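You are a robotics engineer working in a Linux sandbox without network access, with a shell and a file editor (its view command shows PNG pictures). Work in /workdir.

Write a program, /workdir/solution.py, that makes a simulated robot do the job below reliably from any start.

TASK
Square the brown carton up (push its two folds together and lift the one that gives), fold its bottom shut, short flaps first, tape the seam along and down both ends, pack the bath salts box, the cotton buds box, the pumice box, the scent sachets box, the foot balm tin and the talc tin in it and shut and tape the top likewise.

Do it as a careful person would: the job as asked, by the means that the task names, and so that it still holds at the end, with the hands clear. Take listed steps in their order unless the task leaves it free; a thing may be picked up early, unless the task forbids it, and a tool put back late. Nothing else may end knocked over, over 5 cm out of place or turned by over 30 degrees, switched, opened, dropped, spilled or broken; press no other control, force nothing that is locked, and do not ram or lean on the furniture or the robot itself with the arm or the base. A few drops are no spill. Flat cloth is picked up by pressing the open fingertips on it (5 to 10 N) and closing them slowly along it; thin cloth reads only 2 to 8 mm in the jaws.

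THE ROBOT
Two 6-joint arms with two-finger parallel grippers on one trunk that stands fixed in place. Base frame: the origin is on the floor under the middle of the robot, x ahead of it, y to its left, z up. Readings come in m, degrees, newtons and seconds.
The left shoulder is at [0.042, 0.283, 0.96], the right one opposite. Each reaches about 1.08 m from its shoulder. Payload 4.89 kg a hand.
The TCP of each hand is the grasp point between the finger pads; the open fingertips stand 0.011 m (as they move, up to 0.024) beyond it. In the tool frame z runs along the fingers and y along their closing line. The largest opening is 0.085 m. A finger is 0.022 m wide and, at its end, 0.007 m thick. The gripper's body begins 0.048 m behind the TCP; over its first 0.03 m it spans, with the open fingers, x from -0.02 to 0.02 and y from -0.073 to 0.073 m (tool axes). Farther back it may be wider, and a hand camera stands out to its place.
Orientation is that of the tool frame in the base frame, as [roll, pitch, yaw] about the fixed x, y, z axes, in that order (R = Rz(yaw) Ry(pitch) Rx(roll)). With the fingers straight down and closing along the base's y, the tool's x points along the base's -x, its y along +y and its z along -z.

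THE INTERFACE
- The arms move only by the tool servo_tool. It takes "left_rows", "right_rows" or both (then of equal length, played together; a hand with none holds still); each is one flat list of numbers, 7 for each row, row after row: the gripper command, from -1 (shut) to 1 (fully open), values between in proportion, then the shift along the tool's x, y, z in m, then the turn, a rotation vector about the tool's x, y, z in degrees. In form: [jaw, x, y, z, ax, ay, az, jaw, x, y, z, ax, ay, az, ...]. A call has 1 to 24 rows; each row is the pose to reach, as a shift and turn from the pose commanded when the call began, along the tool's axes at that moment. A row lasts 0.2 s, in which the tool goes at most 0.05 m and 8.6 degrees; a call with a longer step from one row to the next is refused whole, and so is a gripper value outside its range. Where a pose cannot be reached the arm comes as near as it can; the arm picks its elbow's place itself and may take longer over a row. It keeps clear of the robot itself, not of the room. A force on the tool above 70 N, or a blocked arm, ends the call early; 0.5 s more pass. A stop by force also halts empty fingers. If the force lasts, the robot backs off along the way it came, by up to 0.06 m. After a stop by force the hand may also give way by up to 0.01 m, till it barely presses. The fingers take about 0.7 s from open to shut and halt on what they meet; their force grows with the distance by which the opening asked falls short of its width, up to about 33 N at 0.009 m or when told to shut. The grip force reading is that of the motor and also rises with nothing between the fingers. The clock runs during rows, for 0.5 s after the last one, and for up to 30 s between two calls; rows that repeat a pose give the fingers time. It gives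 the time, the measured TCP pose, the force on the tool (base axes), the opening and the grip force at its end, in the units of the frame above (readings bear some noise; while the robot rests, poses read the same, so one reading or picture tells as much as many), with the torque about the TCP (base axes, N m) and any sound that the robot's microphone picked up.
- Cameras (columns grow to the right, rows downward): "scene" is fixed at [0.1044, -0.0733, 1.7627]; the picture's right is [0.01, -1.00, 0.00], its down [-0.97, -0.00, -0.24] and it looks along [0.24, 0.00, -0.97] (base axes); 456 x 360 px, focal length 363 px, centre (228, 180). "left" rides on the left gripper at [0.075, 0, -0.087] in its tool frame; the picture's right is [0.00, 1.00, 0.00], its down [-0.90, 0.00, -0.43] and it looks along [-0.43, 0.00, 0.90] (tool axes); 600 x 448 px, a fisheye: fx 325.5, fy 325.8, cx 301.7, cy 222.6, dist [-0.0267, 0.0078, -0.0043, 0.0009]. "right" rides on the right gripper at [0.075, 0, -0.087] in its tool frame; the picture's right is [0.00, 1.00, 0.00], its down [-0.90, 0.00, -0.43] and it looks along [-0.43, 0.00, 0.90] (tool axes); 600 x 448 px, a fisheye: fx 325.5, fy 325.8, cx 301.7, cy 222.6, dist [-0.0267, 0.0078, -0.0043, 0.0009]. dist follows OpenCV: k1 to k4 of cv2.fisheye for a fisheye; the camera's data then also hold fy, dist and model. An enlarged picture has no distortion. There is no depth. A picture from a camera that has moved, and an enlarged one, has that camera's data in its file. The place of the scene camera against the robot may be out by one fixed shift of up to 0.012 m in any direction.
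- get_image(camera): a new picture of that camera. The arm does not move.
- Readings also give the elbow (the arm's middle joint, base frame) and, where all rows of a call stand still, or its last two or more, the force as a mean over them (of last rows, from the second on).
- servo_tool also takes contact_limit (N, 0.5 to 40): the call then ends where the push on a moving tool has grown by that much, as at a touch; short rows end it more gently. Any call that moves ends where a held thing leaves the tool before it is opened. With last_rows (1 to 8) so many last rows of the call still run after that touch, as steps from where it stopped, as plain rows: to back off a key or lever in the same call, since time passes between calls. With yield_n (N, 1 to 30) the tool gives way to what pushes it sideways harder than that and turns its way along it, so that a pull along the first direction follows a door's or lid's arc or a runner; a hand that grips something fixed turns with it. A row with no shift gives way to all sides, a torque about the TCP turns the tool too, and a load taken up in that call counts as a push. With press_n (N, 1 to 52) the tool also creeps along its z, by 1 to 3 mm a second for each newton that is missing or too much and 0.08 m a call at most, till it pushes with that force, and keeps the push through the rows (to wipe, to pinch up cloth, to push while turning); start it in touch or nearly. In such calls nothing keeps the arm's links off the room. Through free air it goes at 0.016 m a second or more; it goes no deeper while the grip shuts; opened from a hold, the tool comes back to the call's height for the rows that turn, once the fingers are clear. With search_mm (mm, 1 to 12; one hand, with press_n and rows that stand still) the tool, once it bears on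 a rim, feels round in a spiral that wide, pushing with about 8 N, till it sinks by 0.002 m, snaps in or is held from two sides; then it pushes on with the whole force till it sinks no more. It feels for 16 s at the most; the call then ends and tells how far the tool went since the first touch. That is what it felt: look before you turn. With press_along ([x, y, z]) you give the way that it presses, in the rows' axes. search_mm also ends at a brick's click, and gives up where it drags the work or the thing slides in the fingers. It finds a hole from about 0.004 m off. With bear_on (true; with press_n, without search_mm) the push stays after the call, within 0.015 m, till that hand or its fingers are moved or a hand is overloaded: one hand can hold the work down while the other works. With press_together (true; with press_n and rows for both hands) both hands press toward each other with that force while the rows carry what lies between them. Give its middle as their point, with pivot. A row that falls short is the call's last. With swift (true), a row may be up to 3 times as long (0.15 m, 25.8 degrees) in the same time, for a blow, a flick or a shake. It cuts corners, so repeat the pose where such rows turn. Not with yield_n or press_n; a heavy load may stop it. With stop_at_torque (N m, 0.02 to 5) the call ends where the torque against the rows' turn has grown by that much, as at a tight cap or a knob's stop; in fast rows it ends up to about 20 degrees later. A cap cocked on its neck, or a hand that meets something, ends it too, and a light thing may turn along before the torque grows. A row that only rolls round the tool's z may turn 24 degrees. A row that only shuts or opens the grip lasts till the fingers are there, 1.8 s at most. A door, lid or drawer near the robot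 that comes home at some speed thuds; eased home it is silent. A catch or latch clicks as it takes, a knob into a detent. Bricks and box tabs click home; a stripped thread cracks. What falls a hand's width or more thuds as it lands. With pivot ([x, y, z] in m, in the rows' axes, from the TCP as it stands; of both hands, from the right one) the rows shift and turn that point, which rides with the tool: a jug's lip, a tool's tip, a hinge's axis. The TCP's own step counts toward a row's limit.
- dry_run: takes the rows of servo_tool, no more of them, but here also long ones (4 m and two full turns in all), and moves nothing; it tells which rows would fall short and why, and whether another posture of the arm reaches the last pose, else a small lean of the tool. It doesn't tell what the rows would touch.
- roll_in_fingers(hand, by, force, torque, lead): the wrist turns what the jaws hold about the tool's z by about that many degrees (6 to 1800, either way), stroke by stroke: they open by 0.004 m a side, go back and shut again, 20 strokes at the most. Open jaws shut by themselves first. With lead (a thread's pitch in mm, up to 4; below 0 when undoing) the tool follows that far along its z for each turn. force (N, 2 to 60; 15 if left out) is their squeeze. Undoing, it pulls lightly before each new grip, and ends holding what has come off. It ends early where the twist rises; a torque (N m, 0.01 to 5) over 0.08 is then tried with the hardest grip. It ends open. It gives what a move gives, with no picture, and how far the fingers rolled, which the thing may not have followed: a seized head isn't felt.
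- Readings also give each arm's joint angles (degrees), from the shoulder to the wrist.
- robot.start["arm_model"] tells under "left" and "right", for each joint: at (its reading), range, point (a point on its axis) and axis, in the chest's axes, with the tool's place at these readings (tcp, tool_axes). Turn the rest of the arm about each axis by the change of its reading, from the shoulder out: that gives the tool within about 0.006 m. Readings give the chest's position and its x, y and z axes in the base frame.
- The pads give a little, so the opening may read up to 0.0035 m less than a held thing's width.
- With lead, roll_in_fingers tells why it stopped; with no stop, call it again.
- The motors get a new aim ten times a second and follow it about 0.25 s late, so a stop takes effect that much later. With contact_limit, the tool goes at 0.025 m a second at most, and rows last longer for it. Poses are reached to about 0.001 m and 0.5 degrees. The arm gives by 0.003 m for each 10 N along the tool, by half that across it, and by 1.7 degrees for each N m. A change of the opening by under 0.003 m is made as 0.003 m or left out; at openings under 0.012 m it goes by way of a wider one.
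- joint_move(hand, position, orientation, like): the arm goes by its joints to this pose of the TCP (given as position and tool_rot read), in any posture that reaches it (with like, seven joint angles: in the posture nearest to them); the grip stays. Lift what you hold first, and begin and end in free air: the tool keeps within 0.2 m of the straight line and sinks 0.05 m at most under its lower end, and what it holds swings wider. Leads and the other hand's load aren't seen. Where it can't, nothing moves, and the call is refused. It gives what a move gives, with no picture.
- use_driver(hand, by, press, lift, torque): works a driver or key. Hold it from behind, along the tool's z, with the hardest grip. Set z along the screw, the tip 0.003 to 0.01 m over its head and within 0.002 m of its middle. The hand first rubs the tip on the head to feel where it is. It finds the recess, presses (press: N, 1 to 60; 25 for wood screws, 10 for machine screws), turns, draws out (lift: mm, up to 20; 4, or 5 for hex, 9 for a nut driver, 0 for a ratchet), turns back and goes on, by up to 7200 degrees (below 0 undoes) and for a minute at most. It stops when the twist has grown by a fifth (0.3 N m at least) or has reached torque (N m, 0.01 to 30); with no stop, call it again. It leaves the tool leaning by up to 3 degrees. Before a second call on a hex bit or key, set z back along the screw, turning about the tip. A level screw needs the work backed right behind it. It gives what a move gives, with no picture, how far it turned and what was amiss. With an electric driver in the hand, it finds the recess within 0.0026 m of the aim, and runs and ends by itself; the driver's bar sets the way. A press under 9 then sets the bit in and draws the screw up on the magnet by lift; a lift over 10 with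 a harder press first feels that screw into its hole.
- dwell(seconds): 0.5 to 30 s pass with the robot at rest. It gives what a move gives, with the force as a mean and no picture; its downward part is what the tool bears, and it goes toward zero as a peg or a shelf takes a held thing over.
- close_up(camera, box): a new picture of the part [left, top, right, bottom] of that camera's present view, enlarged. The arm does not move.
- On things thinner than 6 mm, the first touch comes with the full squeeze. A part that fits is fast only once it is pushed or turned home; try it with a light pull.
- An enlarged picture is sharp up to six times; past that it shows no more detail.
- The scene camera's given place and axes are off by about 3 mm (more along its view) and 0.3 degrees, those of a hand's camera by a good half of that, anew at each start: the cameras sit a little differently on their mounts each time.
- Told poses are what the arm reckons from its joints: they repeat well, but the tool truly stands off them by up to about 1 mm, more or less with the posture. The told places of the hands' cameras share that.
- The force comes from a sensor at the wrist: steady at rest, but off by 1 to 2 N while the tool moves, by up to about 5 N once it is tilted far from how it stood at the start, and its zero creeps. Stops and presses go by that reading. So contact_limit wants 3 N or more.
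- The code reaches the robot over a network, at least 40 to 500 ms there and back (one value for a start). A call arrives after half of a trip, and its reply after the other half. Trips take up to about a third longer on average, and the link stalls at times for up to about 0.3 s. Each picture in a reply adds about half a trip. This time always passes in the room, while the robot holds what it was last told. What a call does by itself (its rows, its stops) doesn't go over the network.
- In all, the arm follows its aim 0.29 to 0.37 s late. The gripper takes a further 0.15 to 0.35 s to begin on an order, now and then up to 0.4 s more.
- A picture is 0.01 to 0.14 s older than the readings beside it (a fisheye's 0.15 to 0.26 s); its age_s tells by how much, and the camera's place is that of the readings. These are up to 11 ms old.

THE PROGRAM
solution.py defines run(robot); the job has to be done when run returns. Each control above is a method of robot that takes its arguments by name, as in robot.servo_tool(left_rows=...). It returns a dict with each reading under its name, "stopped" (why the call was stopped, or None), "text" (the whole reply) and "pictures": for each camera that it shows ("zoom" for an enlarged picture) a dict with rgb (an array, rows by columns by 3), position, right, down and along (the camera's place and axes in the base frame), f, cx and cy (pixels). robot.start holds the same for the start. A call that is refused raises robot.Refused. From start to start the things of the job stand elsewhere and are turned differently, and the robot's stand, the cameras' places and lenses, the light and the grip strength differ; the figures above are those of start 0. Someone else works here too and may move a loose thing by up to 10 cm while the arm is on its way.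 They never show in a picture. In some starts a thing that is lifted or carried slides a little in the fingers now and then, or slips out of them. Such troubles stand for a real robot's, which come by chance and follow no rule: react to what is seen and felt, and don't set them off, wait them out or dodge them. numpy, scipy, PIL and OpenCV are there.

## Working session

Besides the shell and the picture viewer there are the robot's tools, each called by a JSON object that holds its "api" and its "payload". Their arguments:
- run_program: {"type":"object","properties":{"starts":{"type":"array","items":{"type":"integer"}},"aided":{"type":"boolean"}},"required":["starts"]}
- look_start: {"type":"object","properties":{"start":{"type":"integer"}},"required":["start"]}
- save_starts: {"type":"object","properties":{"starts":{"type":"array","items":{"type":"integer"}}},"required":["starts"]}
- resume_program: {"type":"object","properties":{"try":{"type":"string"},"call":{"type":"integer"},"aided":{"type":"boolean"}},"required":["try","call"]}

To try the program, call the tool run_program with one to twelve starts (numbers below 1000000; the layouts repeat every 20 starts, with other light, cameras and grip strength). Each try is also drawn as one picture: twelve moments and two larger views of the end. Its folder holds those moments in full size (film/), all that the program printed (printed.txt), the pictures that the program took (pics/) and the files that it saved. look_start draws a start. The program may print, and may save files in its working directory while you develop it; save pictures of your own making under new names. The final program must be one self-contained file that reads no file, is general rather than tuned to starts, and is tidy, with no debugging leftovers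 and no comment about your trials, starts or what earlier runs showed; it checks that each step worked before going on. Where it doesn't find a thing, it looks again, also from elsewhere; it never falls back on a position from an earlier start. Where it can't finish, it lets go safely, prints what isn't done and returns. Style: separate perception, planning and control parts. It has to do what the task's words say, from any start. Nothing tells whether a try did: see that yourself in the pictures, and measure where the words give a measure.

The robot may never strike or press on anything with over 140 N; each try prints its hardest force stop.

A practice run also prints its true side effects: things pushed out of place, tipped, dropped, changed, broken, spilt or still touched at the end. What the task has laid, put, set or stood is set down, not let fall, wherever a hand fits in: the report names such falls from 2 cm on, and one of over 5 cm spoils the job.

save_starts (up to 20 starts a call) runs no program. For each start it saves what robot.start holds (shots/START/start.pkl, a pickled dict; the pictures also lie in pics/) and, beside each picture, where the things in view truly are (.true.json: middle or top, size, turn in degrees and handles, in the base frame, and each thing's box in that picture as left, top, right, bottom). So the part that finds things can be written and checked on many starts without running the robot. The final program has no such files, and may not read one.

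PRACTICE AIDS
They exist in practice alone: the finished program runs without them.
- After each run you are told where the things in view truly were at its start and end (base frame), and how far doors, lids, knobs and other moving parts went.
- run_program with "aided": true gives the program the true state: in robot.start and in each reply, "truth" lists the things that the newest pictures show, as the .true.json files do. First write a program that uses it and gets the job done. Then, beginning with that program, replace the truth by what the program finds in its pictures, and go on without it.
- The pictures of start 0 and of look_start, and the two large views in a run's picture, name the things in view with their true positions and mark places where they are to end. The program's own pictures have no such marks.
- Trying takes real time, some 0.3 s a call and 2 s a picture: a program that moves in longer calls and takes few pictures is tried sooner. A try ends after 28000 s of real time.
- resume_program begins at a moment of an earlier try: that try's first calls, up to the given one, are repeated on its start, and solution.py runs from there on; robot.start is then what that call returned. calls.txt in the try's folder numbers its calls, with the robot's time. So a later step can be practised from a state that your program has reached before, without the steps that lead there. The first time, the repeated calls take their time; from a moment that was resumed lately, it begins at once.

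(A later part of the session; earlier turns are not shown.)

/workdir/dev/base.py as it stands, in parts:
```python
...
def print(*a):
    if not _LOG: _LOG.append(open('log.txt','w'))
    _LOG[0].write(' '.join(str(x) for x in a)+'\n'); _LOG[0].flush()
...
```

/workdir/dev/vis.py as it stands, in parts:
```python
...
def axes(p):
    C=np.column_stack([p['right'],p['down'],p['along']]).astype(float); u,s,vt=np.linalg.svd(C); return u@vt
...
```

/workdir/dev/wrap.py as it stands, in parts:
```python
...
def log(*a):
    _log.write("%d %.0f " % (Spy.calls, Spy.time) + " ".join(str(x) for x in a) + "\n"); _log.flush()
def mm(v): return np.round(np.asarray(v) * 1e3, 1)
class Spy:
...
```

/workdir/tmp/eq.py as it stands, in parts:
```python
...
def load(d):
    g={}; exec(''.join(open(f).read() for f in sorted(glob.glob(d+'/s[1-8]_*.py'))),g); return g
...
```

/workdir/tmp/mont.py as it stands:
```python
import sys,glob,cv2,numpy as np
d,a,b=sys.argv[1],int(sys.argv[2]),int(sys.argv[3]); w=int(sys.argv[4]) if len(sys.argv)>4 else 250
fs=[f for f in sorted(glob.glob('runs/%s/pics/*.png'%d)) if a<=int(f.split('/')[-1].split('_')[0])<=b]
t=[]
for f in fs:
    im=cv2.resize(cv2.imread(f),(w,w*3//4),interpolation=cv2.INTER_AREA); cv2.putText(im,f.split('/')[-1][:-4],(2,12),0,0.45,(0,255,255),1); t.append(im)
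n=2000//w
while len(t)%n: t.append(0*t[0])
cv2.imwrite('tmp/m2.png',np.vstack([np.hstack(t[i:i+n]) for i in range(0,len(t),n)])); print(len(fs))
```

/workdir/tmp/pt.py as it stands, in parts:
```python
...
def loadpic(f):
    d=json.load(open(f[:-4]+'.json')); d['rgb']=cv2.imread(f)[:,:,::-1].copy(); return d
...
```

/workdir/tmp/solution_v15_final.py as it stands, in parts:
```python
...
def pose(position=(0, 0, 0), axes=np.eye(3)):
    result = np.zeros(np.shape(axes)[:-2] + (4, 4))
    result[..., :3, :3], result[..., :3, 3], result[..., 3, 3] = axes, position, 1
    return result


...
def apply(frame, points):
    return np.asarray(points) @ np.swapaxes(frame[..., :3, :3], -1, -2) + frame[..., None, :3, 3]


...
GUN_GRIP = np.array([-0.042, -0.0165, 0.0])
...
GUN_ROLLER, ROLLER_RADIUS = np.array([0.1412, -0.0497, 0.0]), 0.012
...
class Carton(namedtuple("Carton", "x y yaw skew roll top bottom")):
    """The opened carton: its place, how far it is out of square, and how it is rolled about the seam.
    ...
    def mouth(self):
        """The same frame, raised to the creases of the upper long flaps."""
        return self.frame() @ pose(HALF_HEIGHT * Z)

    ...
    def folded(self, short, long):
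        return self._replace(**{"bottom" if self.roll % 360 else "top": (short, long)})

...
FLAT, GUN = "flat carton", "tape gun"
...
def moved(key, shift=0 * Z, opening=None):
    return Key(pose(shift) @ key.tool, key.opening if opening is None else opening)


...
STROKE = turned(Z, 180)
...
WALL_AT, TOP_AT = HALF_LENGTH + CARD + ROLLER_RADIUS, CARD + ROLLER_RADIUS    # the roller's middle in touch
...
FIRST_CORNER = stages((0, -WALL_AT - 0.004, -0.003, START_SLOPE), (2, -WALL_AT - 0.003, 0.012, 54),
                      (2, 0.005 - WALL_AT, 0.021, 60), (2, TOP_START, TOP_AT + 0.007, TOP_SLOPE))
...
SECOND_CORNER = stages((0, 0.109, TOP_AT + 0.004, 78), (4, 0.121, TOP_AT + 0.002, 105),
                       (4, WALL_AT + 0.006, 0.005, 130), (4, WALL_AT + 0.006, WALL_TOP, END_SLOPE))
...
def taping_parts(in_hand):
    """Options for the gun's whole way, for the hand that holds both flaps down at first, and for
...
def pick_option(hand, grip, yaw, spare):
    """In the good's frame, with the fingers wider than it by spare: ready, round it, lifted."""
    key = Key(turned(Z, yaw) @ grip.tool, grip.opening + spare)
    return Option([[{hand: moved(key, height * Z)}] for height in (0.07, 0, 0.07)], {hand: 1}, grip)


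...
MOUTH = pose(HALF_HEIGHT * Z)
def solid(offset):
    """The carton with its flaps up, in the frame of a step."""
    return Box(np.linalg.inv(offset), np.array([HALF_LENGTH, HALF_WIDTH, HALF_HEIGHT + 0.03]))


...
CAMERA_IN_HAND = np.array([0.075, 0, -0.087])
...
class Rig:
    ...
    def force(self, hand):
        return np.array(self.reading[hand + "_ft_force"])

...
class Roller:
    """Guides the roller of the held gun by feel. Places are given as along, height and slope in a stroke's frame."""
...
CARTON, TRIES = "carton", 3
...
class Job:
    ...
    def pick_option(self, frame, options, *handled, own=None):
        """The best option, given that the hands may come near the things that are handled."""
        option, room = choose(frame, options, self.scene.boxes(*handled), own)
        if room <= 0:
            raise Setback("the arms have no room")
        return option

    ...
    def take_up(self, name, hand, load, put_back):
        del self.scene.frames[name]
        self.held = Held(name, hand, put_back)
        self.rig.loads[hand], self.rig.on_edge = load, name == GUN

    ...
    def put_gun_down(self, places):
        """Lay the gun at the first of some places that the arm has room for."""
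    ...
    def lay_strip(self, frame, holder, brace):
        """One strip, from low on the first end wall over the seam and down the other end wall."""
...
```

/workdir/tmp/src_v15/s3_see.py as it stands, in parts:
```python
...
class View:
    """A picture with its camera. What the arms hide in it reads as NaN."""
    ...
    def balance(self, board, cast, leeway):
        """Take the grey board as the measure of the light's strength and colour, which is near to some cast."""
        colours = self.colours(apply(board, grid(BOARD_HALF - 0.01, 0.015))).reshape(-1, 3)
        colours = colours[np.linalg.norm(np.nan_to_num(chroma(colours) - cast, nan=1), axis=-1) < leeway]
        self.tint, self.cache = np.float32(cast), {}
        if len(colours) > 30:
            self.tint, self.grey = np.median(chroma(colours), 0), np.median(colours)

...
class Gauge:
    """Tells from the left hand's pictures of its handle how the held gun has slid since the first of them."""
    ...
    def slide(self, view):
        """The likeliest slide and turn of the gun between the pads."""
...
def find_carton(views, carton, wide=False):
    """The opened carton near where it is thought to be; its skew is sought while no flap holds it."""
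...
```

```bash
cd /workdir && python3 - <<'E'
import re
L=[l.split() for l in open('runs/061_start102/calls.txt') if l[0].isdigit()]
prev=0;out=[]
for l in L:
    n,t,k=int(l[0]),float(l[1]),l[3]
    if n>=86: out.append('%d%s%.1f'%(n,'*' if k=='get_image' else ':',t-prev))
    prev=t
print(' '.join(out))
E
sed -n '/^140 371/,/^181 477/p' runs/062_start102/log.txt | cut -c1-150; python3 tmp/mont.py 061_start102 118 330 220
```

```text
86*0.3 87:5.5 88*0.2 89:1.6 90:2.2 91:2.3 92*0.2 93:4.2 94:1.8 95:5.5 96:4.9 97:4.9 98:4.9 99:1.9 100*0.2 101*0.4 102*0.3 103*0.3 104:4.8 105:3.3 106:2.4 107:1.8 108:1.7 109:2.4 110:2.4 111:1.6 112:5.0 113:1.7 114:1.8 115:2.3 116:2.4 117:2.4 118:3.3 119:2.9 120:3.2 121:1.6 122:1.7 123:2.7 124:2.6 125:2.7 126:2.8 127:2.6 128:1.6 129:2.7 130:2.2 131:1.6 132:1.6 133:1.7 134:1.7 135:1.7 136:1.7 137:1.6 138:2.1 139*0.2 140:8.8 141:5.9 142:1.7 143:1.8 144:1.6 145:1.6 146:1.7 147:1.6 148:1.7 149:1.7 150:1.6 151:2.7 152:3.0 153:2.7 154*0.2 155:4.0 156:4.3 157:1.9 158:4.1 159:1.8 160:2.2 161:1.7 162:4.7 163*0.2 164*0.4 165:3.5 166*0.3 167*0.3 168:5.5 169*0.2 170*0.4 171:4.4 172*0.2 173:5.1 174:2.6 175*0.2 176:7.1 177:1.4 178*0.2 179:1.6 180:2.3 181:2.5 182*0.2 183:4.4 184:1.9 185:5.5 186:4.8 187:4.9 188:4.9 189:3.1 190*0.2 191*0.4 192*0.3 193*0.4 194:4.2 195:3.3 196:2.4 197:1.8 198:1.7 199:1.7 200:1.7 201:2.4 202:1.7 203:2.4 204:1.6 205:5.0 206:2.8 207:2.7 208*0.2 209:8.2 210:4.2 211:1.8 212:4.1 213:1.7 214:2.0 215:1.7 216:4.8 217*0.2 218*0.4 219:3.5 220*0.2 221*0.4 222:5.5 223*0.2 224*0.3 225:4.5 226*0.3 227:5.0 228:2.6 229*0.2 230:7.4 231:1.4 232*0.3 233:1.6 234:2.1 235:2.2 236*0.3 237:4.4 238:1.9 239:5.8 240:4.9 241:4.9 242:4.8 243:1.9 244*0.2 245*0.3 246*0.3 247*0.4 248:4.2 249:3.2 250:2.5 251:1.8 252:1.7 253:1.7 254:2.3 255:1.7 256:2.4 257:1.6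 258:4.6 259:2.7 260:2.7 261*0.2 262:7.4 263:4.7 264:2.9 265:2.1 266:4.0 267:1.7 268:2.3 269:1.6 270:4.7 271*0.3 272*0.4 273:3.6 274*0.2 275*0.3 276:5.5 277*0.3 278*0.3 279:4.6 280*0.2 281:5.1 282:2.6 283*0.3 284:7.1 285:1.4 286*0.2 287:1.6 288:2.3 289:2.3 290*0.2 291:4.2 292:1.8 293:6.3 294:4.9 295:2.5 296*0.2 297*0.4 298*0.3 299*0.3 300:4.3 301:3.2 302:2.5 303:1.8 304:1.8 305:1.6 306:2.4 307:1.7 308:2.3 309:1.7 310:4.5 311:2.5 312:2.6 313*0.3 314:8.0 315:4.8 316:3.9 317:1.8 318:4.1 319:1.7 320:2.2 321:1.6 322:4.9 323:1.6
140 371 gauge du 0.9 dw 1.7 true du 7.1 dw 6.0
143 371 find_carton sup 0.83 merit 1.92 [611.3 111.4] yaw -123.5 skew 0.0 roll -180 [0 0] [85 48] moved [-1.7 -6. ] |  c[613. 113. 874.] dir 55.6 c[61
143 371 find_carton sup 0.84 merit 1.94 [611.3 111.4] yaw -123.5 skew 0.0 roll -180 [0 0] [85 48] moved [-1.7 -6.1] |  c[613. 113. 874.] dir 55.6 c[61
144 376 tape/lay_strip/hold_down r z949 e4.6 F[-2.1  1.4  8. ] T[-1.4 -1.3  1.5] o83.3 g2
145 381 tape/lay_strip/hold_down bear z940 F[-2.4  2.  21.1] T[-1.3 -1.3  0.6]
146 384 tape/lay_strip/land/go l z981 e1.3 F[-0.9 -3.7 -3.7] T[-4.3  2.4  3.5] o22.1 g36
147 387 tape/lay_strip/press/go l z985 e3.8 F[-2.8 -7.4 -4.3] T[-10.4   6.3   1.4] o22.1 g36
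148 389 tape/lay_strip/press/go l z985 e3.5 F[-4.5 -9.4 -2.7] T[-10.7   7.9   2.5] o22.3 g36
149 391 tape/lay_strip/press/go l z993 e3.1 F[-3.9 -7.7 -5.1] T[-11.6   7.    2.4] o22.3 g36
150 393 tape/lay_strip/press/go l z1016 e3.0 F[-3.7 -7.5 -5.1] T[-11.2   6.1   2.2] o22.3 g36
151 395 tape/lay_strip/press/go l z1039 e2.6 F[-2.9 -7.  -5.3] T[-10.9   6.3   1.6] o22.3 g36
152 397 tape/lay_strip/press/go l z1040 e3.7 F[-4.9 -9.  -4.6] T[-12.4   6.5   2.2] o22.3 g36
153 402 tape/lay_strip/go l z1096 e0.5 F[ 0.1 -2.2 -4.7] T[-2.8 -0.1  3.2] o22.1 g36
154 404 tape/lay_strip/land/go l z1095 e1.2 F[ 0.8 -2.4 -3.5] T[-1.9  0.2  2.6] o22.1 g36
155 406 tape/lay_strip/press/go l z1090 e3.7 F[ 0.3 -2.3  5.6] T[ 5.9 -3.9  2.1] o22.1 g36
156 407 tape/lay_strip/press/go l z1090 e1.9 F[ 1.2 -1.7  2.8] T[ 4.  -4.8  1.5] o22.1 g36
157 410 tape/lay_strip/press/go l z1090 e2.3 F[-0.1 -2.8  2.7] T[ 2.7 -4.7  2.5] o22.1 g36
158 412 tape/lay_strip/press/go l z1090 e2.5 F[ 0.1 -3.   3.7] T[ 4.  -2.9  3. ] o22.1 g36
159 414 tape/lay_strip/back_off r z988 e12.9 F[-1.4  1.9 -1.3] T[-0.5 -1.4 -0.5] o85.0 g0
161 420 tape/lay_strip/hold_down r z953 e0.5 F[-0.6  2.3 -0.7] T[-2.2 -0.5  1.4] o13.2 g0
162 424 tape/lay_strip/hold_down bear z952 F[-3.4  1.5 23.2] T[-2.1  1.   1.8]
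163 425 tape/lay_strip/press/go l z1090 e1.5 F[ 0.7 -2.2  3.4] T[ 4.4 -4.6  2.5] o22.1 g36
164 428 tape/lay_strip/press/go l z1094 e1.7 F[-0.5 -2.3  3.1] T[ 2.9 -4.2  2.6] o22.1 g36
165 431 tape/lay_strip/press/go l z1097 e1.5 F[ 0.3 -2.2  3.6] T[ 3.2 -4.1  1.8] o22.1 g36
166 433 tape/lay_strip/press/go l z1100 e1.1 F[-0.2 -2.6  2.8] T[ 2.6 -3.7  3. ] o22.1 g36
167 436 tape/lay_strip/press/go l z1104 e1.4 F[ 0.5 -2.4  2.5] T[ 2.5 -4.1  2.5] o22.1 g36
168 439 tape/lay_strip/press/go l z1107 e1.4 F[-0.2 -2.4  3.5] T[ 2.3 -4.5  2.3] o22.1 g36
169 441 tape/lay_strip/press/go l z1110 e1.6 F[-1.  -3.2  4. ] T[ 2.5 -2.2  4. ] o22.1 g36
170 443 tape/lay_strip/press/go l z1111 e1.3 F[-0.2 -2.7  4.6] T[ 3.  -2.8  2.4] o22.1 g35
171 446 tape/lay_strip/go l z1122 e1.0 F[ 0.4 -2.6 -3.9] T[-1.6  0.5  3.4] o22.1 g36
172 446 gauge du 0.3 dw 1.1 true du 7.2 dw 5.3
174 460 tape/lay_strip/go l z1007 e1.8 F[ 2.5  0.4 -4. ] T[ 3.2 -3.4  2.9] o22.1 g36
175 462 tape/lay_strip/land/go l z1007 e1.9 F[ 2.   0.4 -4.2] T[ 3.2 -3.6  2.8] o22.1 g36
176 463 tape/lay_strip/press/go l z1011 e3.2 F[ 5.   5.2 -3.9] T[ 7.7 -5.5  1.7] o22.1 g36
177 466 tape/lay_strip/press/go l z990 e2.8 F[ 4.2  4.6 -3.6] T[ 7.2 -5.2  2.8] o22.1 g36
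178 468 tape/lay_strip/press/go l z969 e3.0 F[ 4.3  3.5 -3.4] T[ 5.6 -4.9  3.6] o22.1 g36
179 474   MSG heard: snap
179 474 tape/lay_strip/go l z1123 e1.7 F[ 0.6 -1.9 -4.4] T[-0.2 -1.4  2.4] o22.1 g36
180 477 tape/lay_strip/back_off r z991 e11.0 F[-1.   1.9 -1.4] T[-1.4 -0.5  0.8] o16.3 g0
181 477 gauge du 0.4 dw 1.3 true du 7.7 dw 4.2
46
```

View /workdir/tmp/m2.png

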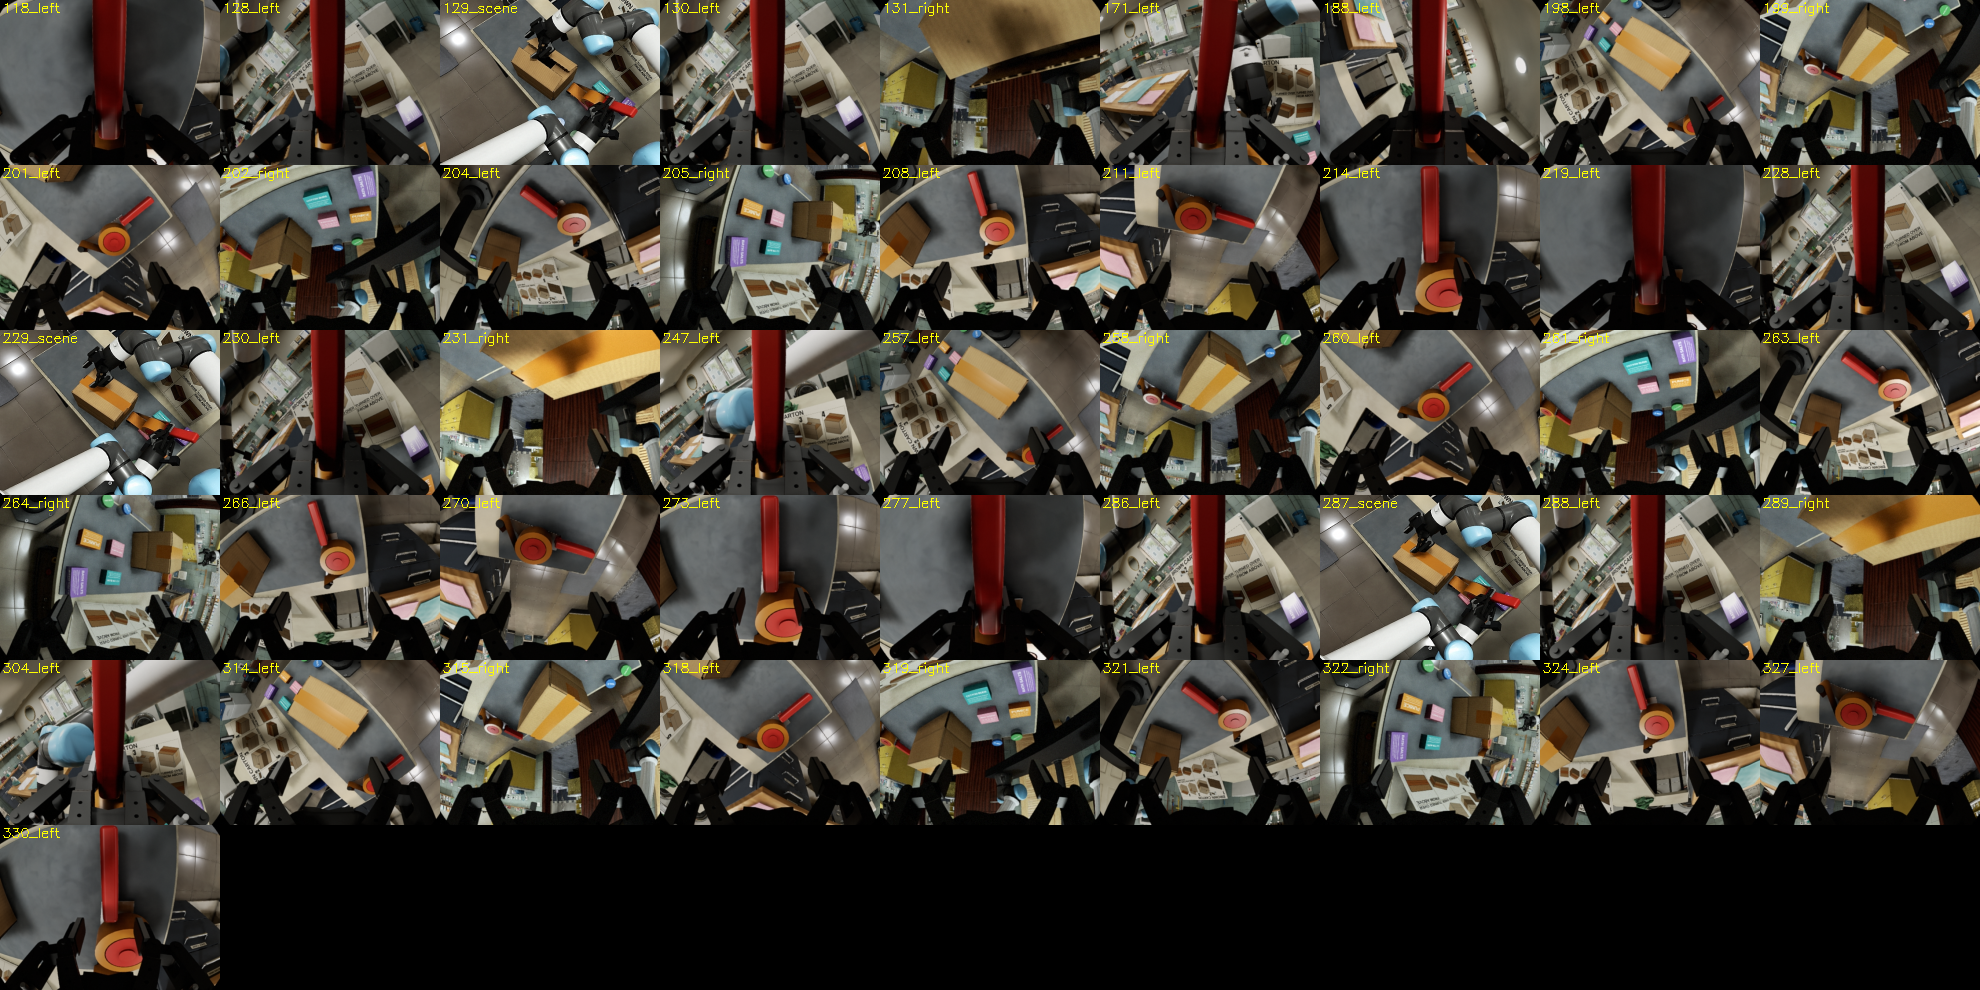

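```bash
cd /workdir && cat tmp/pt.py; sed -n '/^class Gauge/,/^def /p' src/s3_see.py; sed -n 196,215p src/s5_moves.py; ls runs/061_start102/pics | grep png | sed -n 24,40p | tr '\n' ' '; cat runs/061_start102/pics/171_left.json; cat build.py
```

```text
exec(open('tmp/P.py').read())
import pickle
L=json.load(open('tmp/layouts.json'))
def balls_of(r):
    out=[]
    for h in HANDS:
        a=Arm(h,np.delete(r[h+'_joint angles'],2),r[h+'_opening']); out+= [a.links,a.end]
    return np.concatenate(out)
def draw(view,faces,im=None,col=(0,255,0)):
    if im is None: im=np.nan_to_num(view.rgb[:,:,::-1],nan=60).astype(np.uint8).copy()
    for poly in view.project(outline(faces).reshape(len(faces),-1,3)): cv2.polylines(im,[np.int32(np.clip(poly,-3000,3000)*16)],True,col,1,cv2.LINE_AA,4)
    return im
def loadpic(f):
    d=json.load(open(f[:-4]+'.json')); d['rgb']=cv2.imread(f)[:,:,::-1].copy(); return d
def err(frame,t,sym=180):
    return '%.0f,%.0f,%.1f'%((frame[0,3]-t['centre'][0])*1e3,(frame[1,3]-t['centre'][1])*1e3,(yaw_of(frame)-t['yaw']+sym/2)%sym-sym/2)
class Gauge:
    """Tells from the left hand's pictures of its handle how the held gun has slid since the first of them."""

    PLACES = np.array([-0.045, -0.06, -0.075, -0.09])      # where the handle's width is read, from the grip
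    TOP = GUN_GRIP + 0.013 * Z     # below the rounding of its edges

    def __init__(self, view, gun):
        self.gun = np.linalg.inv(pose(view.origin, view.axes)) @ gun
        self.first = self.readings(view, 0.025, 0.02)

    def colours(self, view, points):
        return np.moveaxis(view.colours(apply(pose(view.origin, view.axes) @ self.gun, self.TOP + points)), -1, 0)

    def border(self, view, start, across, steps, inside, weights=1.0):
        """How far from start a measure of colour drops most."""
        lines = start + steps[:, None] * across + np.linspace(-0.007, 0.007, 15)[:, None, None] * np.cross(Z, across)
        signal = inside(*self.colours(view, lines))
        drop = np.maximum(np.nan_to_num(signal[:, :-16] - signal[:, 16:]), 0).mean(0) * weights
        return np.average(steps[8:-8], weights=np.maximum(drop, 1e-3) ** 6)

    def readings(self, view, likely, spread):
        """Where the handle seems to end, and how near to the camera it seems at some places."""
        along, across = np.arange(0.008, 0.04, 0.00005), np.arange(0.006, 0.016, 0.00005)
        end = self.border(view, 0 * X, X, along, lambda r, g, b: 0.8 * np.log(b + 6) - np.log(g + 6),
                          1 / (1 + ((along[8:-8] - likely) / spread) ** 2))
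        widths = [sum(self.border(view, x * X, side, across, lambda r, g, b: np.maximum(r - 1.15 * g, 0))
                      for side in (Y, -Y)) for x in self.PLACES]
        return np.append(end, np.log(widths) * (np.linalg.inv(self.gun)[2, 3] - 0.008))

    def slide(self, view):
        """The likeliest slide and turn of the gun between the pads."""
        strip = np.arange(-0.02, -0.09, -0.001)[:, None] * X + np.outer((-0.005, 0, 0.005), Y)[:, None]
        red, green, _ = self.colours(view, strip)
        gone = 0.001 * (red < 1.3 * green + 3).all(0).sum()
        if gone > 0.008:
            return pose((0.02 + gone) * X)
        change = self.readings(view, self.first[0], 0.007) - self.first
        effects = np.vstack([(1, 1.3, 0.03), [(0, 1, place) for place in self.PLACES], np.eye(3)])
        spreads = np.array([0.001] + [0.002] * len(self.PLACES) + [0.0015, 0.0015, 0.08])
        along, rise, slope = np.linalg.lstsq(effects / spreads[:, None], np.append(change, (0, 0, 0)) / spreads,
                                             rcond=None)[0]
        slope *= slope ** 2 / (slope ** 2 + 0.04 ** 2)      # a slight turn is mostly a trick of the light
        return pose(GUN_GRIP + (along, 0, rise)) @ turned(Y, -np.degrees(slope)) @ pose(-GUN_GRIP)


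def tape_seen(views, carton):


LONG_FLAPS_OPTIONS = [long_flaps_option(*style) for style in product(HANDS, *[(1, -1)] * 4)]


# ---- The tape. Strokes run from the right hand's end to the left hand's; these poses are given in
# the mouth frame turned round, so that x runs with the stroke.

STROKE = turned(Z, 180)
STROKE_BEND, GUN_TIP = -1, 65
WALL_AT, TOP_AT = HALF_LENGTH + CARD + ROLLER_RADIUS, CARD + ROLLER_RADIUS    # the roller's middle in touch
LEG, WALL_TOP, TOP_START, HAND_OVER, TOP_END = 0.056, -0.014, -0.099, -0.055, 0.107
START_SLOPE, TOP_SLOPE, LATE_SLOPE, END_SLOPE = 48, 63, 75, 159
GIVE_ALONG, GIVE_ACROSS = 0.0003, 0.002    # m/N at the roller, along and across its line to the grip
GUN_BALLS = np.array([(x, GUN_GRIP[1], 0, 0.017) for x in np.linspace(-0.14, -0.04, 5)]
                     + [(*(GUN_ROLL + 0.028 * (X * cos(a) + Y * sin(a))), 0.032) for a in range(0, 360, 60)]
                     + [(0.1, -0.03, 0, 0.03), (0.128, -0.04, 0, 0.029)])

# The roller's way: along, height, slope. Round a corner it goes clear, as it would catch in the creases.
FIRST_WALL = [(-WALL_AT, height, START_SLOPE) for height in (-LEG - 0.003, 0.005 - LEG, -0.028, -0.005)]
079_left.png 080_right.png 085_scene.png 086_left.png 087_right.png 104_left.png 105_right.png 109_left.png 111_left.png 113_left.png 118_left.png 128_left.png 129_scene.png 130_left.png 131_right.png 171_left.png 188_left.png {"position": [0.55, 0.1739, 1.1759], "right": [-0.5387, -0.8118, -0.2253], "down": [-0.2481, 0.4084, -0.8784], "along": [0.8051, -0.4173, -0.4214], "f": 325.5, "cx": 301.7, "cy": 222.6, "fy": 325.8, "dist": [-0.0267, 0.0078, -0.0043, 0.0009], "model": "fisheye", "age_s": 0.156}#!/usr/bin/env python3
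"""build.py final | build.py [from=RUN:STEP,RUN:STEP] [last=N] [halt=0/1] [extra=file]"""
import sys,glob,base64,pickle,py_compile
src=''.join(open(f).read() for f in sorted(glob.glob('src/s[1-8]_*.py')))
if sys.argv[1:]!=['final']:
    a=dict(x.split('=') for x in sys.argv[1:]); states=[(0,0,None)]
    for f in a['from'].split(',') if 'from' in a else []:
        run,first=f.split(':'); d,=glob.glob('runs/%03d_*'%int(run)) if '_' not in run else ['runs/'+run]
        raw=open(f'{d}/state{first}.pkl','rb').read(); call=pickle.loads(raw)[-1]
        t=[float(l.split()[1]) for l in open(d+'/calls.txt') if l.split()[0]==str(call)][0]
        states.append((t,int(first),base64.b64encode(raw).decode())); print('resume',d,'call',call)
    src+='\nLAST, HALT, STATES = %s, %s, %r\n'%(a.get('last',99),a.get('halt',0),states)+open('dev/wrap.py').read()
    if 'extra' in a: src+=open(a['extra']).read()
open('solution.py','w').write(src); py_compile.compile('solution.py')
```

```bash
cd /workdir && python3 - <<'E'
import cv2,numpy as np
fs=['118_left','128_left','171_left','188_left']
ims=[cv2.imread(f'runs/061_start102/pics/{f}.png')[:,150:450] for f in fs]
ims=[np.uint8(255*(i/255.)**0.7) for i in ims]
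f=[cv2.resize(cv2.imread(f'runs/061_start102/film/{n}'),(600,400)) for n in sorted(__import__('os').listdir('runs/061_start102/film'))[7:9]]
cv2.imwrite('tmp/m2.png',np.vstack([np.hstack(ims),np.hstack(f)]))
E
```

```text
(no output)
```

View /workdir/tmp/m2.png

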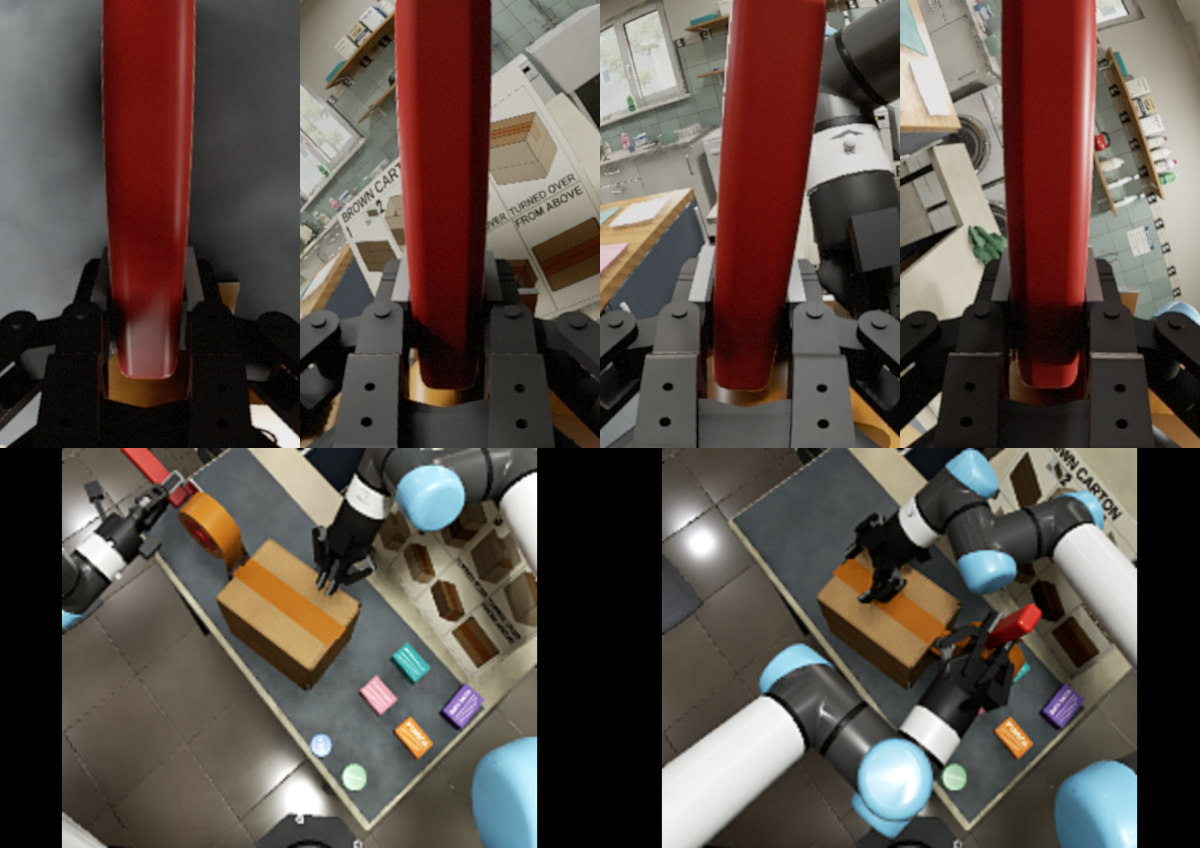

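```bash
cd /workdir && cat > tmp/d102.py <<'E'
exec(open('tmp/pt.py').read())
np.set_printoptions(precision=1,suppress=True)
d='runs/061_start102/pics/'
st=pickle.load(open('runs/062_start102/state5.pkl','rb')); board=st[0]; grip=st[4][0]; c0=Carton(*st[2])
def V(n):
    v=View(loadpic(d+n+'.png')); return v
def tool(v):
    cam=np.column_stack([[0,1,0],[-0.9,0,-0.43],[-0.43,0,0.9]]); 
    u,_,w=np.linalg.svd(cam); cam=u@w
    R=v.axes@cam.T
    return pose(v.origin-R@CAMERA_IN_HAND,R)
def fit(names,c):
    vs=[V(n) for n in names]
    for v in vs: v.balance(board,(0,0),0.16)
    r=find_carton(vs,c); return r
for names in (['104_left','105_right'],['198_left','199_right'],['257_left','258_right'],['314_left','315_right']):
    for c in (c0,c0.folded(90,90)):
        r=fit(names,c); print(names,np.int32(c.bottom),'sup %.2f merit %.2f'%(r.support,r.merit),np.array(r.thing[:2])*1e3,'%.1f'%r.thing.yaw)
c=fit(['104_left','105_right'],c0).thing; fr=c.mouth()@STROKE
for ref,names in (('118_left',['128_left','171_left','188_left']),('219_left',['228_left','247_left']),('277_left',['286_left','304_left'])):
    v0=V(ref); g=Gauge(v0,tool(v0)@grip)
    for n in names:
        v=V(n); s=g.slide(v); a,b=apply(s,[GUN_GRIP,GUN_ROLLER])-[GUN_GRIP,GUN_ROLLER]
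        G=np.linalg.inv(fr)@tool(v)@grip
        print(n,'du %.1f dw %.1f'%(a[0]*1e3,b[2]*1e3),'roller(nominal grip)',apply(G,[GUN_ROLLER])[0]*1e3,'slope %.0f'%np.degrees(np.arctan2(-G[2,0],G[0,0])))
print(SECOND_CORNER[0],FIRST_CORNER[-1],WALL_AT,TOP_AT)
E
python3 tmp/d102.py; grep -o '"name": "brown carton[a-z ]*", "centre": [^]]*]' -r runs/061_start102 2>/dev/null | head; sed -n '/^def find_carton/,/^class Gauge/p' src/s3_see.py
```

```text
def find_carton(views, carton, wide=False):
    """The opened carton near where it is thought to be; its skew is sought while no flap holds it."""
    count = 3 if any(carton.top + carton.bottom) else 4

    def carton_at(values):
        return Carton(*values, *carton[count:])

    shifts = product((-0.1, -0.05, 0, 0.05, 0.1), (-0.1, -0.05, 0, 0.05, 0.1), (-15, 15)) if wide else [(0, 0, 0)] * 2
    starts = [np.add(carton[:count], (*shift, 0)[:count]) for shift in shifts]
    found = best_fit(views, lambda values: carton_at(values).faces(), starts, BROWN)
    return found._replace(thing=carton_at(found.thing))

Traceback (most recent call last):
  File "/workdir/tmp/d102.py", line 18, in <module>
    r=fit(names,c); print(names,np.int32(c.bottom),'sup %.2f merit %.2f'%(r.support,r.merit),np.array(r.thing[:2])*1e3,'%.1f'%r.thing.yaw)
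  File "/workdir/tmp/d102.py", line 15, in fit
    r=find_carton(vs,c); return r
  File "/workdir/src/s3_see.py", line 322, in find_carton
    found = best_fit(views, lambda values: carton_at(values).faces(), starts, BROWN)
  File "/workdir/src/s3_see.py", line 162, in best_fit
    rough = [fit(views, faces_at, start, colour, reaches) for start in starts]
             ~~~^^^^^^^^^^^^^^^^^^^^^^^^^^^^^^^^^^^^^^^^^
TypeError: fit() takes 2 positional arguments but 5 were given
```

```bash
cd /workdir && sed -i 's/def fit(/def fit_(/; s/r=fit(/r=fit_(/; s/c=fit(/c=fit_(/' tmp/d102.py && python3 tmp/d102.py
```

```text
['104_left', '105_right'] [85 48] sup 0.70 merit 2.51 [607.6 111.3] -123.6
['104_left', '105_right'] [90 90] sup 0.77 merit 2.83 [607.6 111.4] -123.8
['198_left', '199_right'] [85 48] sup 0.69 merit 2.54 [613.3 115.5] -121.6
['198_left', '199_right'] [90 90] sup 0.78 merit 2.81 [612.6 114.2] -121.9
['257_left', '258_right'] [85 48] sup 0.68 merit 2.48 [614.2 111.1] -121.8
['257_left', '258_right'] [90 90] sup 0.79 merit 2.84 [613.7 110.3] -122.1
['314_left', '315_right'] [85 48] sup 0.71 merit 2.62 [614.9 107.3] -122.4
['314_left', '315_right'] [90 90] sup 0.83 merit 3.14 [614.3 106.4] -122.6
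128_left du 1.6 dw 2.5 roller(nominal grip) [-154.2   -0.5  -54.3] slope 48
171_left du 3.3 dw -10.2 roller(nominal grip) [110.9  -3.9   6.7] slope 77
188_left du 0.6 dw 2.3 roller(nominal grip) [117.   -4.9 149.1] slope 159
228_left du 0.9 dw 2.1 roller(nominal grip) [-147.4   -8.2  -57.1] slope 48
247_left du 0.8 dw 1.8 roller(nominal grip) [-87.   -8.9 102.7] slope 63
286_left du -0.4 dw -1.2 roller(nominal grip) [-150.5   -9.8  -55.3] slope 48
304_left du -0.6 dw -1.0 roller(nominal grip) [-110.5  -11.9  100.8] slope 63
[ 0.1  0.  78. ] [-0.1  0.  63. ] 0.125 0.015
```

```bash
cd /workdir && cat > dev/pm102.py <<'E'

def _tool_of(v):
    cam = np.column_stack([[0, 1, 0], [-0.9, 0, -0.43], [-0.43, 0, 0.9]]); u, _, w = np.linalg.svd(cam)
    R = v.axes @ (u @ w).T
    return pose(v.origin - R @ CAMERA_IN_HAND, R)
def _pic(f):
    d = json.load(open(f + '.json')); d['rgb'] = cv2.imread(f + '.png')[:, :, ::-1].copy(); return d
_go = Roller.go
def go(self, places, *a, **k):
    try: return _go(self, places, *a, **k)
    finally:
        s = ""
        if places[-1][0] > 0.08 or places[-1][0] < -0.09:
            r = self.rig.robot.get_image(camera="scene"); self.rig.robot.get_image(camera="left")
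            T = Spy.truth; g = T["red tape gun"]; inv = np.linalg.inv(self.frame)
            s = " gun c%s h%s" % (mm(apply(inv, [g["centre"]])[0]), mm(apply(inv, [g["handles"][0]])[0]))
            s += " walls " + " ".join("%s" % mm(apply(inv, [T["brown carton " + w]["centre"]])[0][:2]) for w in ("left wall", "right wall", "back wall") if T.get("brown carton " + w, {"call": 0})["call"] >= Spy.calls - 1)
        G = np.linalg.inv(self.frame) @ self.rig.tool("left") @ self.in_hand
        log("    place", mm(places[-1][:2]), "offset", mm(self.offset), "roller", mm(apply(G, [GUN_ROLLER])[0]), "dF", None if self.free is None else (self.free - self.rig.force("left")) @ self.frame[:3, :3], s)
Roller.go = go
def run(robot):
    global _job
    _job = job = Job(Spy(robot)); sc = job.scene; d = '/workdir/runs/061_start102/pics/'
    sc.board, sc.frames, c, _, g, job.packed, _ = pickle.load(open('/workdir/runs/062_start102/state5.pkl', 'rb'))
    job.gun_grip, sc.camera_error, _, sc.places = g
    sc.carton = Carton(*c)._replace(x=0.6076, y=0.1113, yaw=-123.6)
    v = View(_pic(d + '118_left')); job.gauge = Gauge(v, _tool_of(v) @ job.gun_grip)
    place = sc.frames[GUN]; job.homes[GUN] = place
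    frame = sc.carton.mouth() @ STROKE
    _, holders, braces = taping_parts(job.gun_grip)
    holder, brace = (job.pick_option(frame, o, CARTON, GUN, own=solid(MOUTH)) for o in (holders, braces))
    job.take_up(GUN, "left", holder.load, lambda: job.put_gun_down([place]))
    job.rig.aim["left"] = moved(job.rig.aim["left"], opening=0.0)
    try: job.lay_strip(frame, holder, brace)
    except Exception: log(traceback.format_exc())
E
./build.py extra=dev/pm102.py
```

```text
(no output)
```

{"api": "resume_program", "payload": {"try": "061_start102", "call": 99, "aided": true}}

```text
start 102: the program ran to its end; ended at 403 s after 94 calls; force stops 0; side effects: tape gun is still touched; picture: runs/063_start102/film.png
truly, at the start (base frame, m): bath salts box middle [0.484, -0.267, 0.766], turned -39.0 degrees; brown carton inside top [0.679, 0.183, 0.826], turned -135.0 degrees; cotton buds box middle [0.564, -0.158, 0.764], turned -135.0 degrees; pumice box middle [0.414, -0.166, 0.762], turned -135.0 degrees; scent sachets box middle [0.49, -0.09, 0.763], turned -135.0 degrees; foot balm tin middle [0.328, -0.047, 0.763], turned 80.0 degrees; talc tin middle [0.381, 0.025, 0.767], turned 13.0 degrees; carton leaflet middle [0.769, -0.246, 0.873], turned -142.0 degrees; brown carton right top flap middle [0.64, -0.039, 0.752], turned to -0.0 degrees (shut 90.0, open 0.0); brown carton left bottom flap middle [0.675, 0.237, 0.756], turned to 0.0 degrees (shut 90.0, open 0.0); brown carton back top flap middle [0.667, -0.017, 0.759], turned to 0.0 degrees (shut 90.0, open 0.0); brown carton front bottom flap middle [0.648, 0.215, 0.75], turned to 0.0 degrees (shut 90.0, open 0.0); brown carton right wall middle [0.58, 0.021, 0.752],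 turned to 2.0 degrees (shut 90.0, open 0.0); brown carton back wall middle [0.605, 0.046, 0.759], turned to 178.0 degrees (shut 90.0, open 0.0); brown carton left wall middle [0.736, 0.177, 0.756], turned to 2.0 degrees (shut 90.0, open 0.0); brown carton back bottom flap middle [0.542, 0.109, 0.759], turned to 0.0 degrees (shut 90.0, open 0.0)
truly, at the end (base frame, m): brown carton middle [0.543, 0.15, 0.874], turned -120.0 degrees; bath salts box middle [0.484, -0.267, 0.766], turned -39.0 degrees; brown carton inside top [0.609, 0.112, 0.919], turned -120.0 degrees; cotton buds box middle [0.564, -0.158, 0.764], turned -135.0 degrees; pumice box middle [0.414, -0.166, 0.762], turned -135.0 degrees; scent sachets box middle [0.49, -0.09, 0.763], turned -135.0 degrees; foot balm tin middle [0.328, -0.047, 0.763], turned 80.0 degrees; talc tin middle [0.381, 0.025, 0.767], turned 13.0 degrees; red tape gun middle [0.738, 0.299, 1.094], turned -122.0 degrees; brown carton back bottom flap middle [0.639, 0.087, 0.925], turned to 90.3 degrees (shut 90.0, open 0.0); brown carton right bottom flap middle [0.572, 0.044, 0.921], turned to 90.0 degrees (shut 90.0, open 0.0); brown carton back wall middle [0.672, 0.068, 0.874], turned to 92.5 degrees (shut 90.0, open 0.0); brown carton front bottom flap middle [0.576, 0.131, 0.925], turned to 90.2 degrees (shut 90.0, open 0.0); brown carton right wall middle [0.552, 0.012, 0.874], turned to 87.5 degrees (shut 90.0, open 0.0); brown carton left bottom flap middle [0.643, 0.173, 0.921], turned to 90.0 degrees (shut 90.0, open 0.0); brown carton left wall middle [0.664, 0.206, 0.874], turned to 87.5 degrees (shut 90.0, open 0.0)
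truly, parts that move: brown carton right top flap turns from 90 (shut) to 0 (open) degrees: -0 at the start, -0 to -0 on the way, -0 at the end; brown carton left bottom flap turns from 90 (shut) to 0 (open) degrees: 0 at the start, 0 to 138.9 on the way, 90 at the end; brown carton back top flap turns from 90 (shut) to 0 (open) degrees: 0 at the start, 0 to 3.3 on the way, 2.8 at the end; brown carton front bottom flap turns from 90 (shut) to 0 (open) degrees: 0 at the start, 0 to 90.3 on the way, 90.2 at the end; brown carton right wall turns from 90 (shut) to 0 (open) degrees: 2 at the start, 2 to 127.9 on the way, 87.5 at the end; brown carton back wall turns from 90 (shut) to 0 (open) degrees: 178 at the start, 52.1 to 178 on the way, 92.5 at the end; brown carton left wall turns from 90 (shut) to 0 (open) degrees: 2 at the start, 2 to 127.9 on the way, 87.5 at the end; brown carton back bottom flap turns from 90 (shut) to 0 (open) degrees: 0 at the start, 0 to 90.3 on the way, 90.3 at the end
```

```bash
cd /workdir && grep -v "find_carton" runs/063_start102/log.txt | cut -c1-230 | grep -v "/go l" 
```

```text
2 278 gauge du 1.5 dw 2.4 true du 11.8 dw -2.5
6 283 lay_strip/hold_down r z948 e3.9 F[-1.8  1.6  8.6] T[-2.  -1.2  1.9] o80.8 g2
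7 287 lay_strip/hold_down bear z942 F[-0.5  2.4 23. ] T[-2.  -0.7  1.2]
10 289     place [-125.  -59.] offset [-6.  0.  0.] roller [-130.8   -1.6  -57.6] dF None  gun c[-256.9   -2.3    5. ] h[-306.2   -0.2   86. ] walls [-109.3   -0.3] [ -0.7 -77. ]
13 291     place [-125.  -59.] offset [-3.  0.  0.] roller [-128.9   -2.3  -56.9] dF [ 8.3 -1.2 -0.4]  gun c[-252.4   -1.7    9. ] h[-298.2    0.3   92. ] walls [-109.3   -0.3] [ -0.7 -77. ]
16 294     place [-125.  -59.] offset [-5.6  0.   0. ] roller [-128.2   -2.3  -56.7] dF [ 4.  -0.5  0.5]  gun c[-252.7   -3.1    8. ] h[-299.8   -0.8   91. ] walls [-109.3   -0.3] [ -0.7 -77. ]
19 297     place [-125.  -59.] offset [-4.2  0.   0. ] roller [-128.1   -2.2  -56.4] dF [ 5.1 -0.7  0. ]  gun c[-251.9   -2.5    9. ] h[-299.    -0.2   92. ] walls [-108.8   -1.1] [ -0.2 -77.8]
22 299     place [-125.  -51.] offset [-4.2  0.   0. ] roller [-127.6   -0.7  -48.9] dF [ 4.4 -0.5  1.2]  gun c[-252.4   -1.7   17. ] h[-298.2    0.3   99. ] walls [-108.8   -1.1] [ -0.2 -77.8]
25 302     place [-125.  -28.] offset [-4.2  0.   0. ] roller [-127.    -0.7  -24.8] dF [4.5 0.5 1.4]  gun c[-252.4   -1.7   40. ] h[-298.2    0.3  123. ] walls [115.6  -0.9] [-108.8   -1.1] [ -0.2 -77.8]
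28 305     place [-125.   -5.] offset [-4.2  0.   0. ] roller [-127.1   -0.3   -2.9] dF [ 5.4 -0.7  1. ]  gun c[-251.6   -1.2   62. ] h[-298.2    0.3  145. ] walls [115.6  -0.9] [-108.2   -1.9] [  0.4 -78.7]
31 311     place [-99.  22.] offset [-4.2  0.   0. ] roller [-101.6   -1.3   24.6] dF [ 0.2 -0.2 -2.7]  gun c[-207.8   -2.1  116. ] h[-234.7    0.5  207. ] walls [-108.2   -1.9] [  0.4 -78.7]
34 313     place [-99.  15.] offset [-4.2  0.   6. ] roller [-101.6   -1.1   24. ] dF [-0.7 -0.1 -3. ]  gun c[-206.9   -1.5  116. ] h[-235.5   -0.1  206. ] walls [-108.2   -1.9] [  0.4 -78.7]
37 316     place [-99.  15.] offset [-4.2  0.   3. ] roller [-103.2   -1.8   21.2] dF [ 1.3 -0.3 -7.7]  gun c[-210.    -2.3  111. ] h[-242.7   -0.1  200. ] walls [115.6  -0.9] [-108.2   -1.9] [  0.4 -78.7]
38 319     place [-77.  15.] offset [-4.2  0.   3. ] roller [-81.4  -2.4  20.8] dF [ 1.6  0.2 -6.2] 
39 321     place [-55.  15.] offset [-4.2  0.   3. ] roller [-59.7  -2.   20.8] dF [ 1.5  0.4 -6.3] 
40 324 lay_strip/back_off r z991 e10.9 F[-0.4  1.5 -0.7] T[-0.7 -0.6  0.3] o85.0 g0
42 330 lay_strip/hold_down r z953 e0.4 F[-1.   2.3  1.6] T[-1.6 -0.2  1.3] o12.7 g0
43 333 lay_strip/hold_down bear z952 F[-3.3  1.1 22.4] T[-1.2  1.5  1.6]
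44 335     place [-55.  15.] offset [-4.2  0.   3. ] roller [-59.4  -2.4  20.2] dF [ 0.1  0.6 -5.7] 
45 338     place [-30.5  15. ] offset [-4.2  0.   3. ] roller [-35.4  -1.5  20.5] dF [ 1.5  0.1 -5.6] 
46 340     place [-6. 15.] offset [-4.2  0.   3. ] roller [-9.2 -1.2 20.7] dF [ 1.4  0.7 -6.8] 
47 343     place [18.5 15. ] offset [-4.2  0.   3. ] roller [14.4 -1.3 20.9] dF [ 2.6  0.8 -6.5] 
48 346     place [43. 15.] offset [-4.2  0.   3. ] roller [39.5 -1.5 21.2] dF [ 1.   0.2 -8.1] 
49 348     place [67.5 15. ] offset [-4.2  0.   3. ] roller [64.1 -1.7 21.5] dF [ 1.8 -0.6 -8. ] 
52 351     place [92. 15.] offset [-4.2  0.   3. ] roller [88.9 -1.6 21.7] dF [ 1.3  0.6 -5.8]  gun c[  2.2  -1.8 130. ] h[-12.8  -1.  224. ] walls [-107.6   -2.8] [  1.  -79.5]
55 354     place [107.  15.] offset [-4.2  0.   3. ] roller [104.1  -2.5  21.9] dF [ 2.2 -0.8 -6.9]  gun c[ 18.5  -3.  132. ] h[  5.2  -1.  226. ] walls [-107.6   -2.8] [  1.  -79.5]
58 356     place [109.  19.] offset [-4.2  0.   3. ] roller [105.8  -2.4  23.7] dF [ 0.7 -0.   2.4]  gun c[ 28.8  -2.2 140. ] h[ 24.7  -1.3 235. ] walls [-107.6   -2.8] [  1.  -79.5]
59 356 gauge du 1.3 dw 2.6 true du 12.7 dw -1.1
63 371     place [131. -14.] offset [-4.2  0.   0. ] roller [134.6  -2.4 -17.5] dF [-7.2 -0.1  2.2]  gun c[234.3  -2.5  78. ] h[326.1  -1.5 103. ] walls [-109.9   -3. ] [  0.4 -78.7]
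66 374     place [125. -14.] offset [1.8 0.  0. ] roller [134.1  -2.3 -17.4] dF [-6.7 -0.2  2.5]  gun c[233.5  -3.   78. ] h[326.1  -1.5 103. ] walls [-109.9   -3. ] [  0.4 -78.7]
69 376     place [125. -14.] offset [-1.2  0.   0. ] roller [128.1  -2.3 -14.7] dF [-2.1  0.4 -0.7]  gun c[227.7  -3.3  80. ] h[318.9  -1.5 107. ] walls [-112.6   -6.1] [ -0.7 -77. ]
72 378     place [125. -14.] offset [-3.4  0.   0. ] roller [126.5  -2.8 -14.3] dF [-2.7 -0.4  0.1]  gun c[226.3  -3.   80. ] h[316.7  -1.8 108. ] walls [-113.5   -6.6] [ -0.7 -77. ]
75 381     place [125. -14.] offset [-5.1  0.   0. ] roller [125.   -2.2 -14.8] dF [-2.4  0.2 -0.4]  gun c[224.9  -2.7  80. ] h[315.3  -1.5 109. ] walls [-113.5   -6.6] [ -0.7 -77. ]
78 383     place [125. -14.] offset [-7.1  0.   0. ] roller [122.7  -2.5 -14. ] dF [-2.8 -0.8 -0.6]  gun c[222.7  -3.   79. ] h[313.1  -1.8 110. ] walls [-113.5   -6.6] [ -0.7 -77. ]
81 386     place [125. -35.] offset [-7.1  0.   0. ] roller [122.4  -2.5 -34.6] dF [-1.8  0.1 -0.9]  gun c[222.7  -3.   58. ] h[313.1  -1.8  88. ] walls [-113.5   -6.6] [ -0.7 -77. ]
84 388     place [125. -35.] offset [-9.5  0.   0. ] roller [120.9  -2.7 -36.3] dF [-2.8 -0.8 -0.6]  gun c[220.5  -3.3  57. ] h[310.9  -2.   88. ] walls [-114.3   -7.2] [ -0.7 -77. ]
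87 391     place [125. -56.] offset [-9.5  0.   0. ] roller [120.1  -3.2 -55.8] dF [-2.2  0.1 -1.1]  gun c[220.5  -3.3  37. ] h[310.   -2.6  68. ] walls [-114.3   -7.2] [ -0.7 -77. ]
90 393     place [125. -56.] offset [-11.6   0.    0. ] roller [119.3  -3.2 -56.8] dF [-3.   0.  -1.1]  gun c[219.1  -3.   36. ] h[308.7  -2.3  68. ] walls [-114.3   -7.2] [ -0.7 -77. ]
91 400   MSG heard: snap
93 400     place [205.  30.] offset [-11.6   0.    0. ] roller [192.7  -2.1  33.1] dF [ 6.7 -0.3  0.8]  gun c[227.7  -3.3 169. ] h[295.1  -1.7 237. ] walls [-114.3   -7.2] [ -0.7 -77. ]
94 403 lay_strip/back_off r z992 e10.0 F[-0.4  2.4 -1.6] T[-1.8  0.3  1.3] o17.5 g0
```

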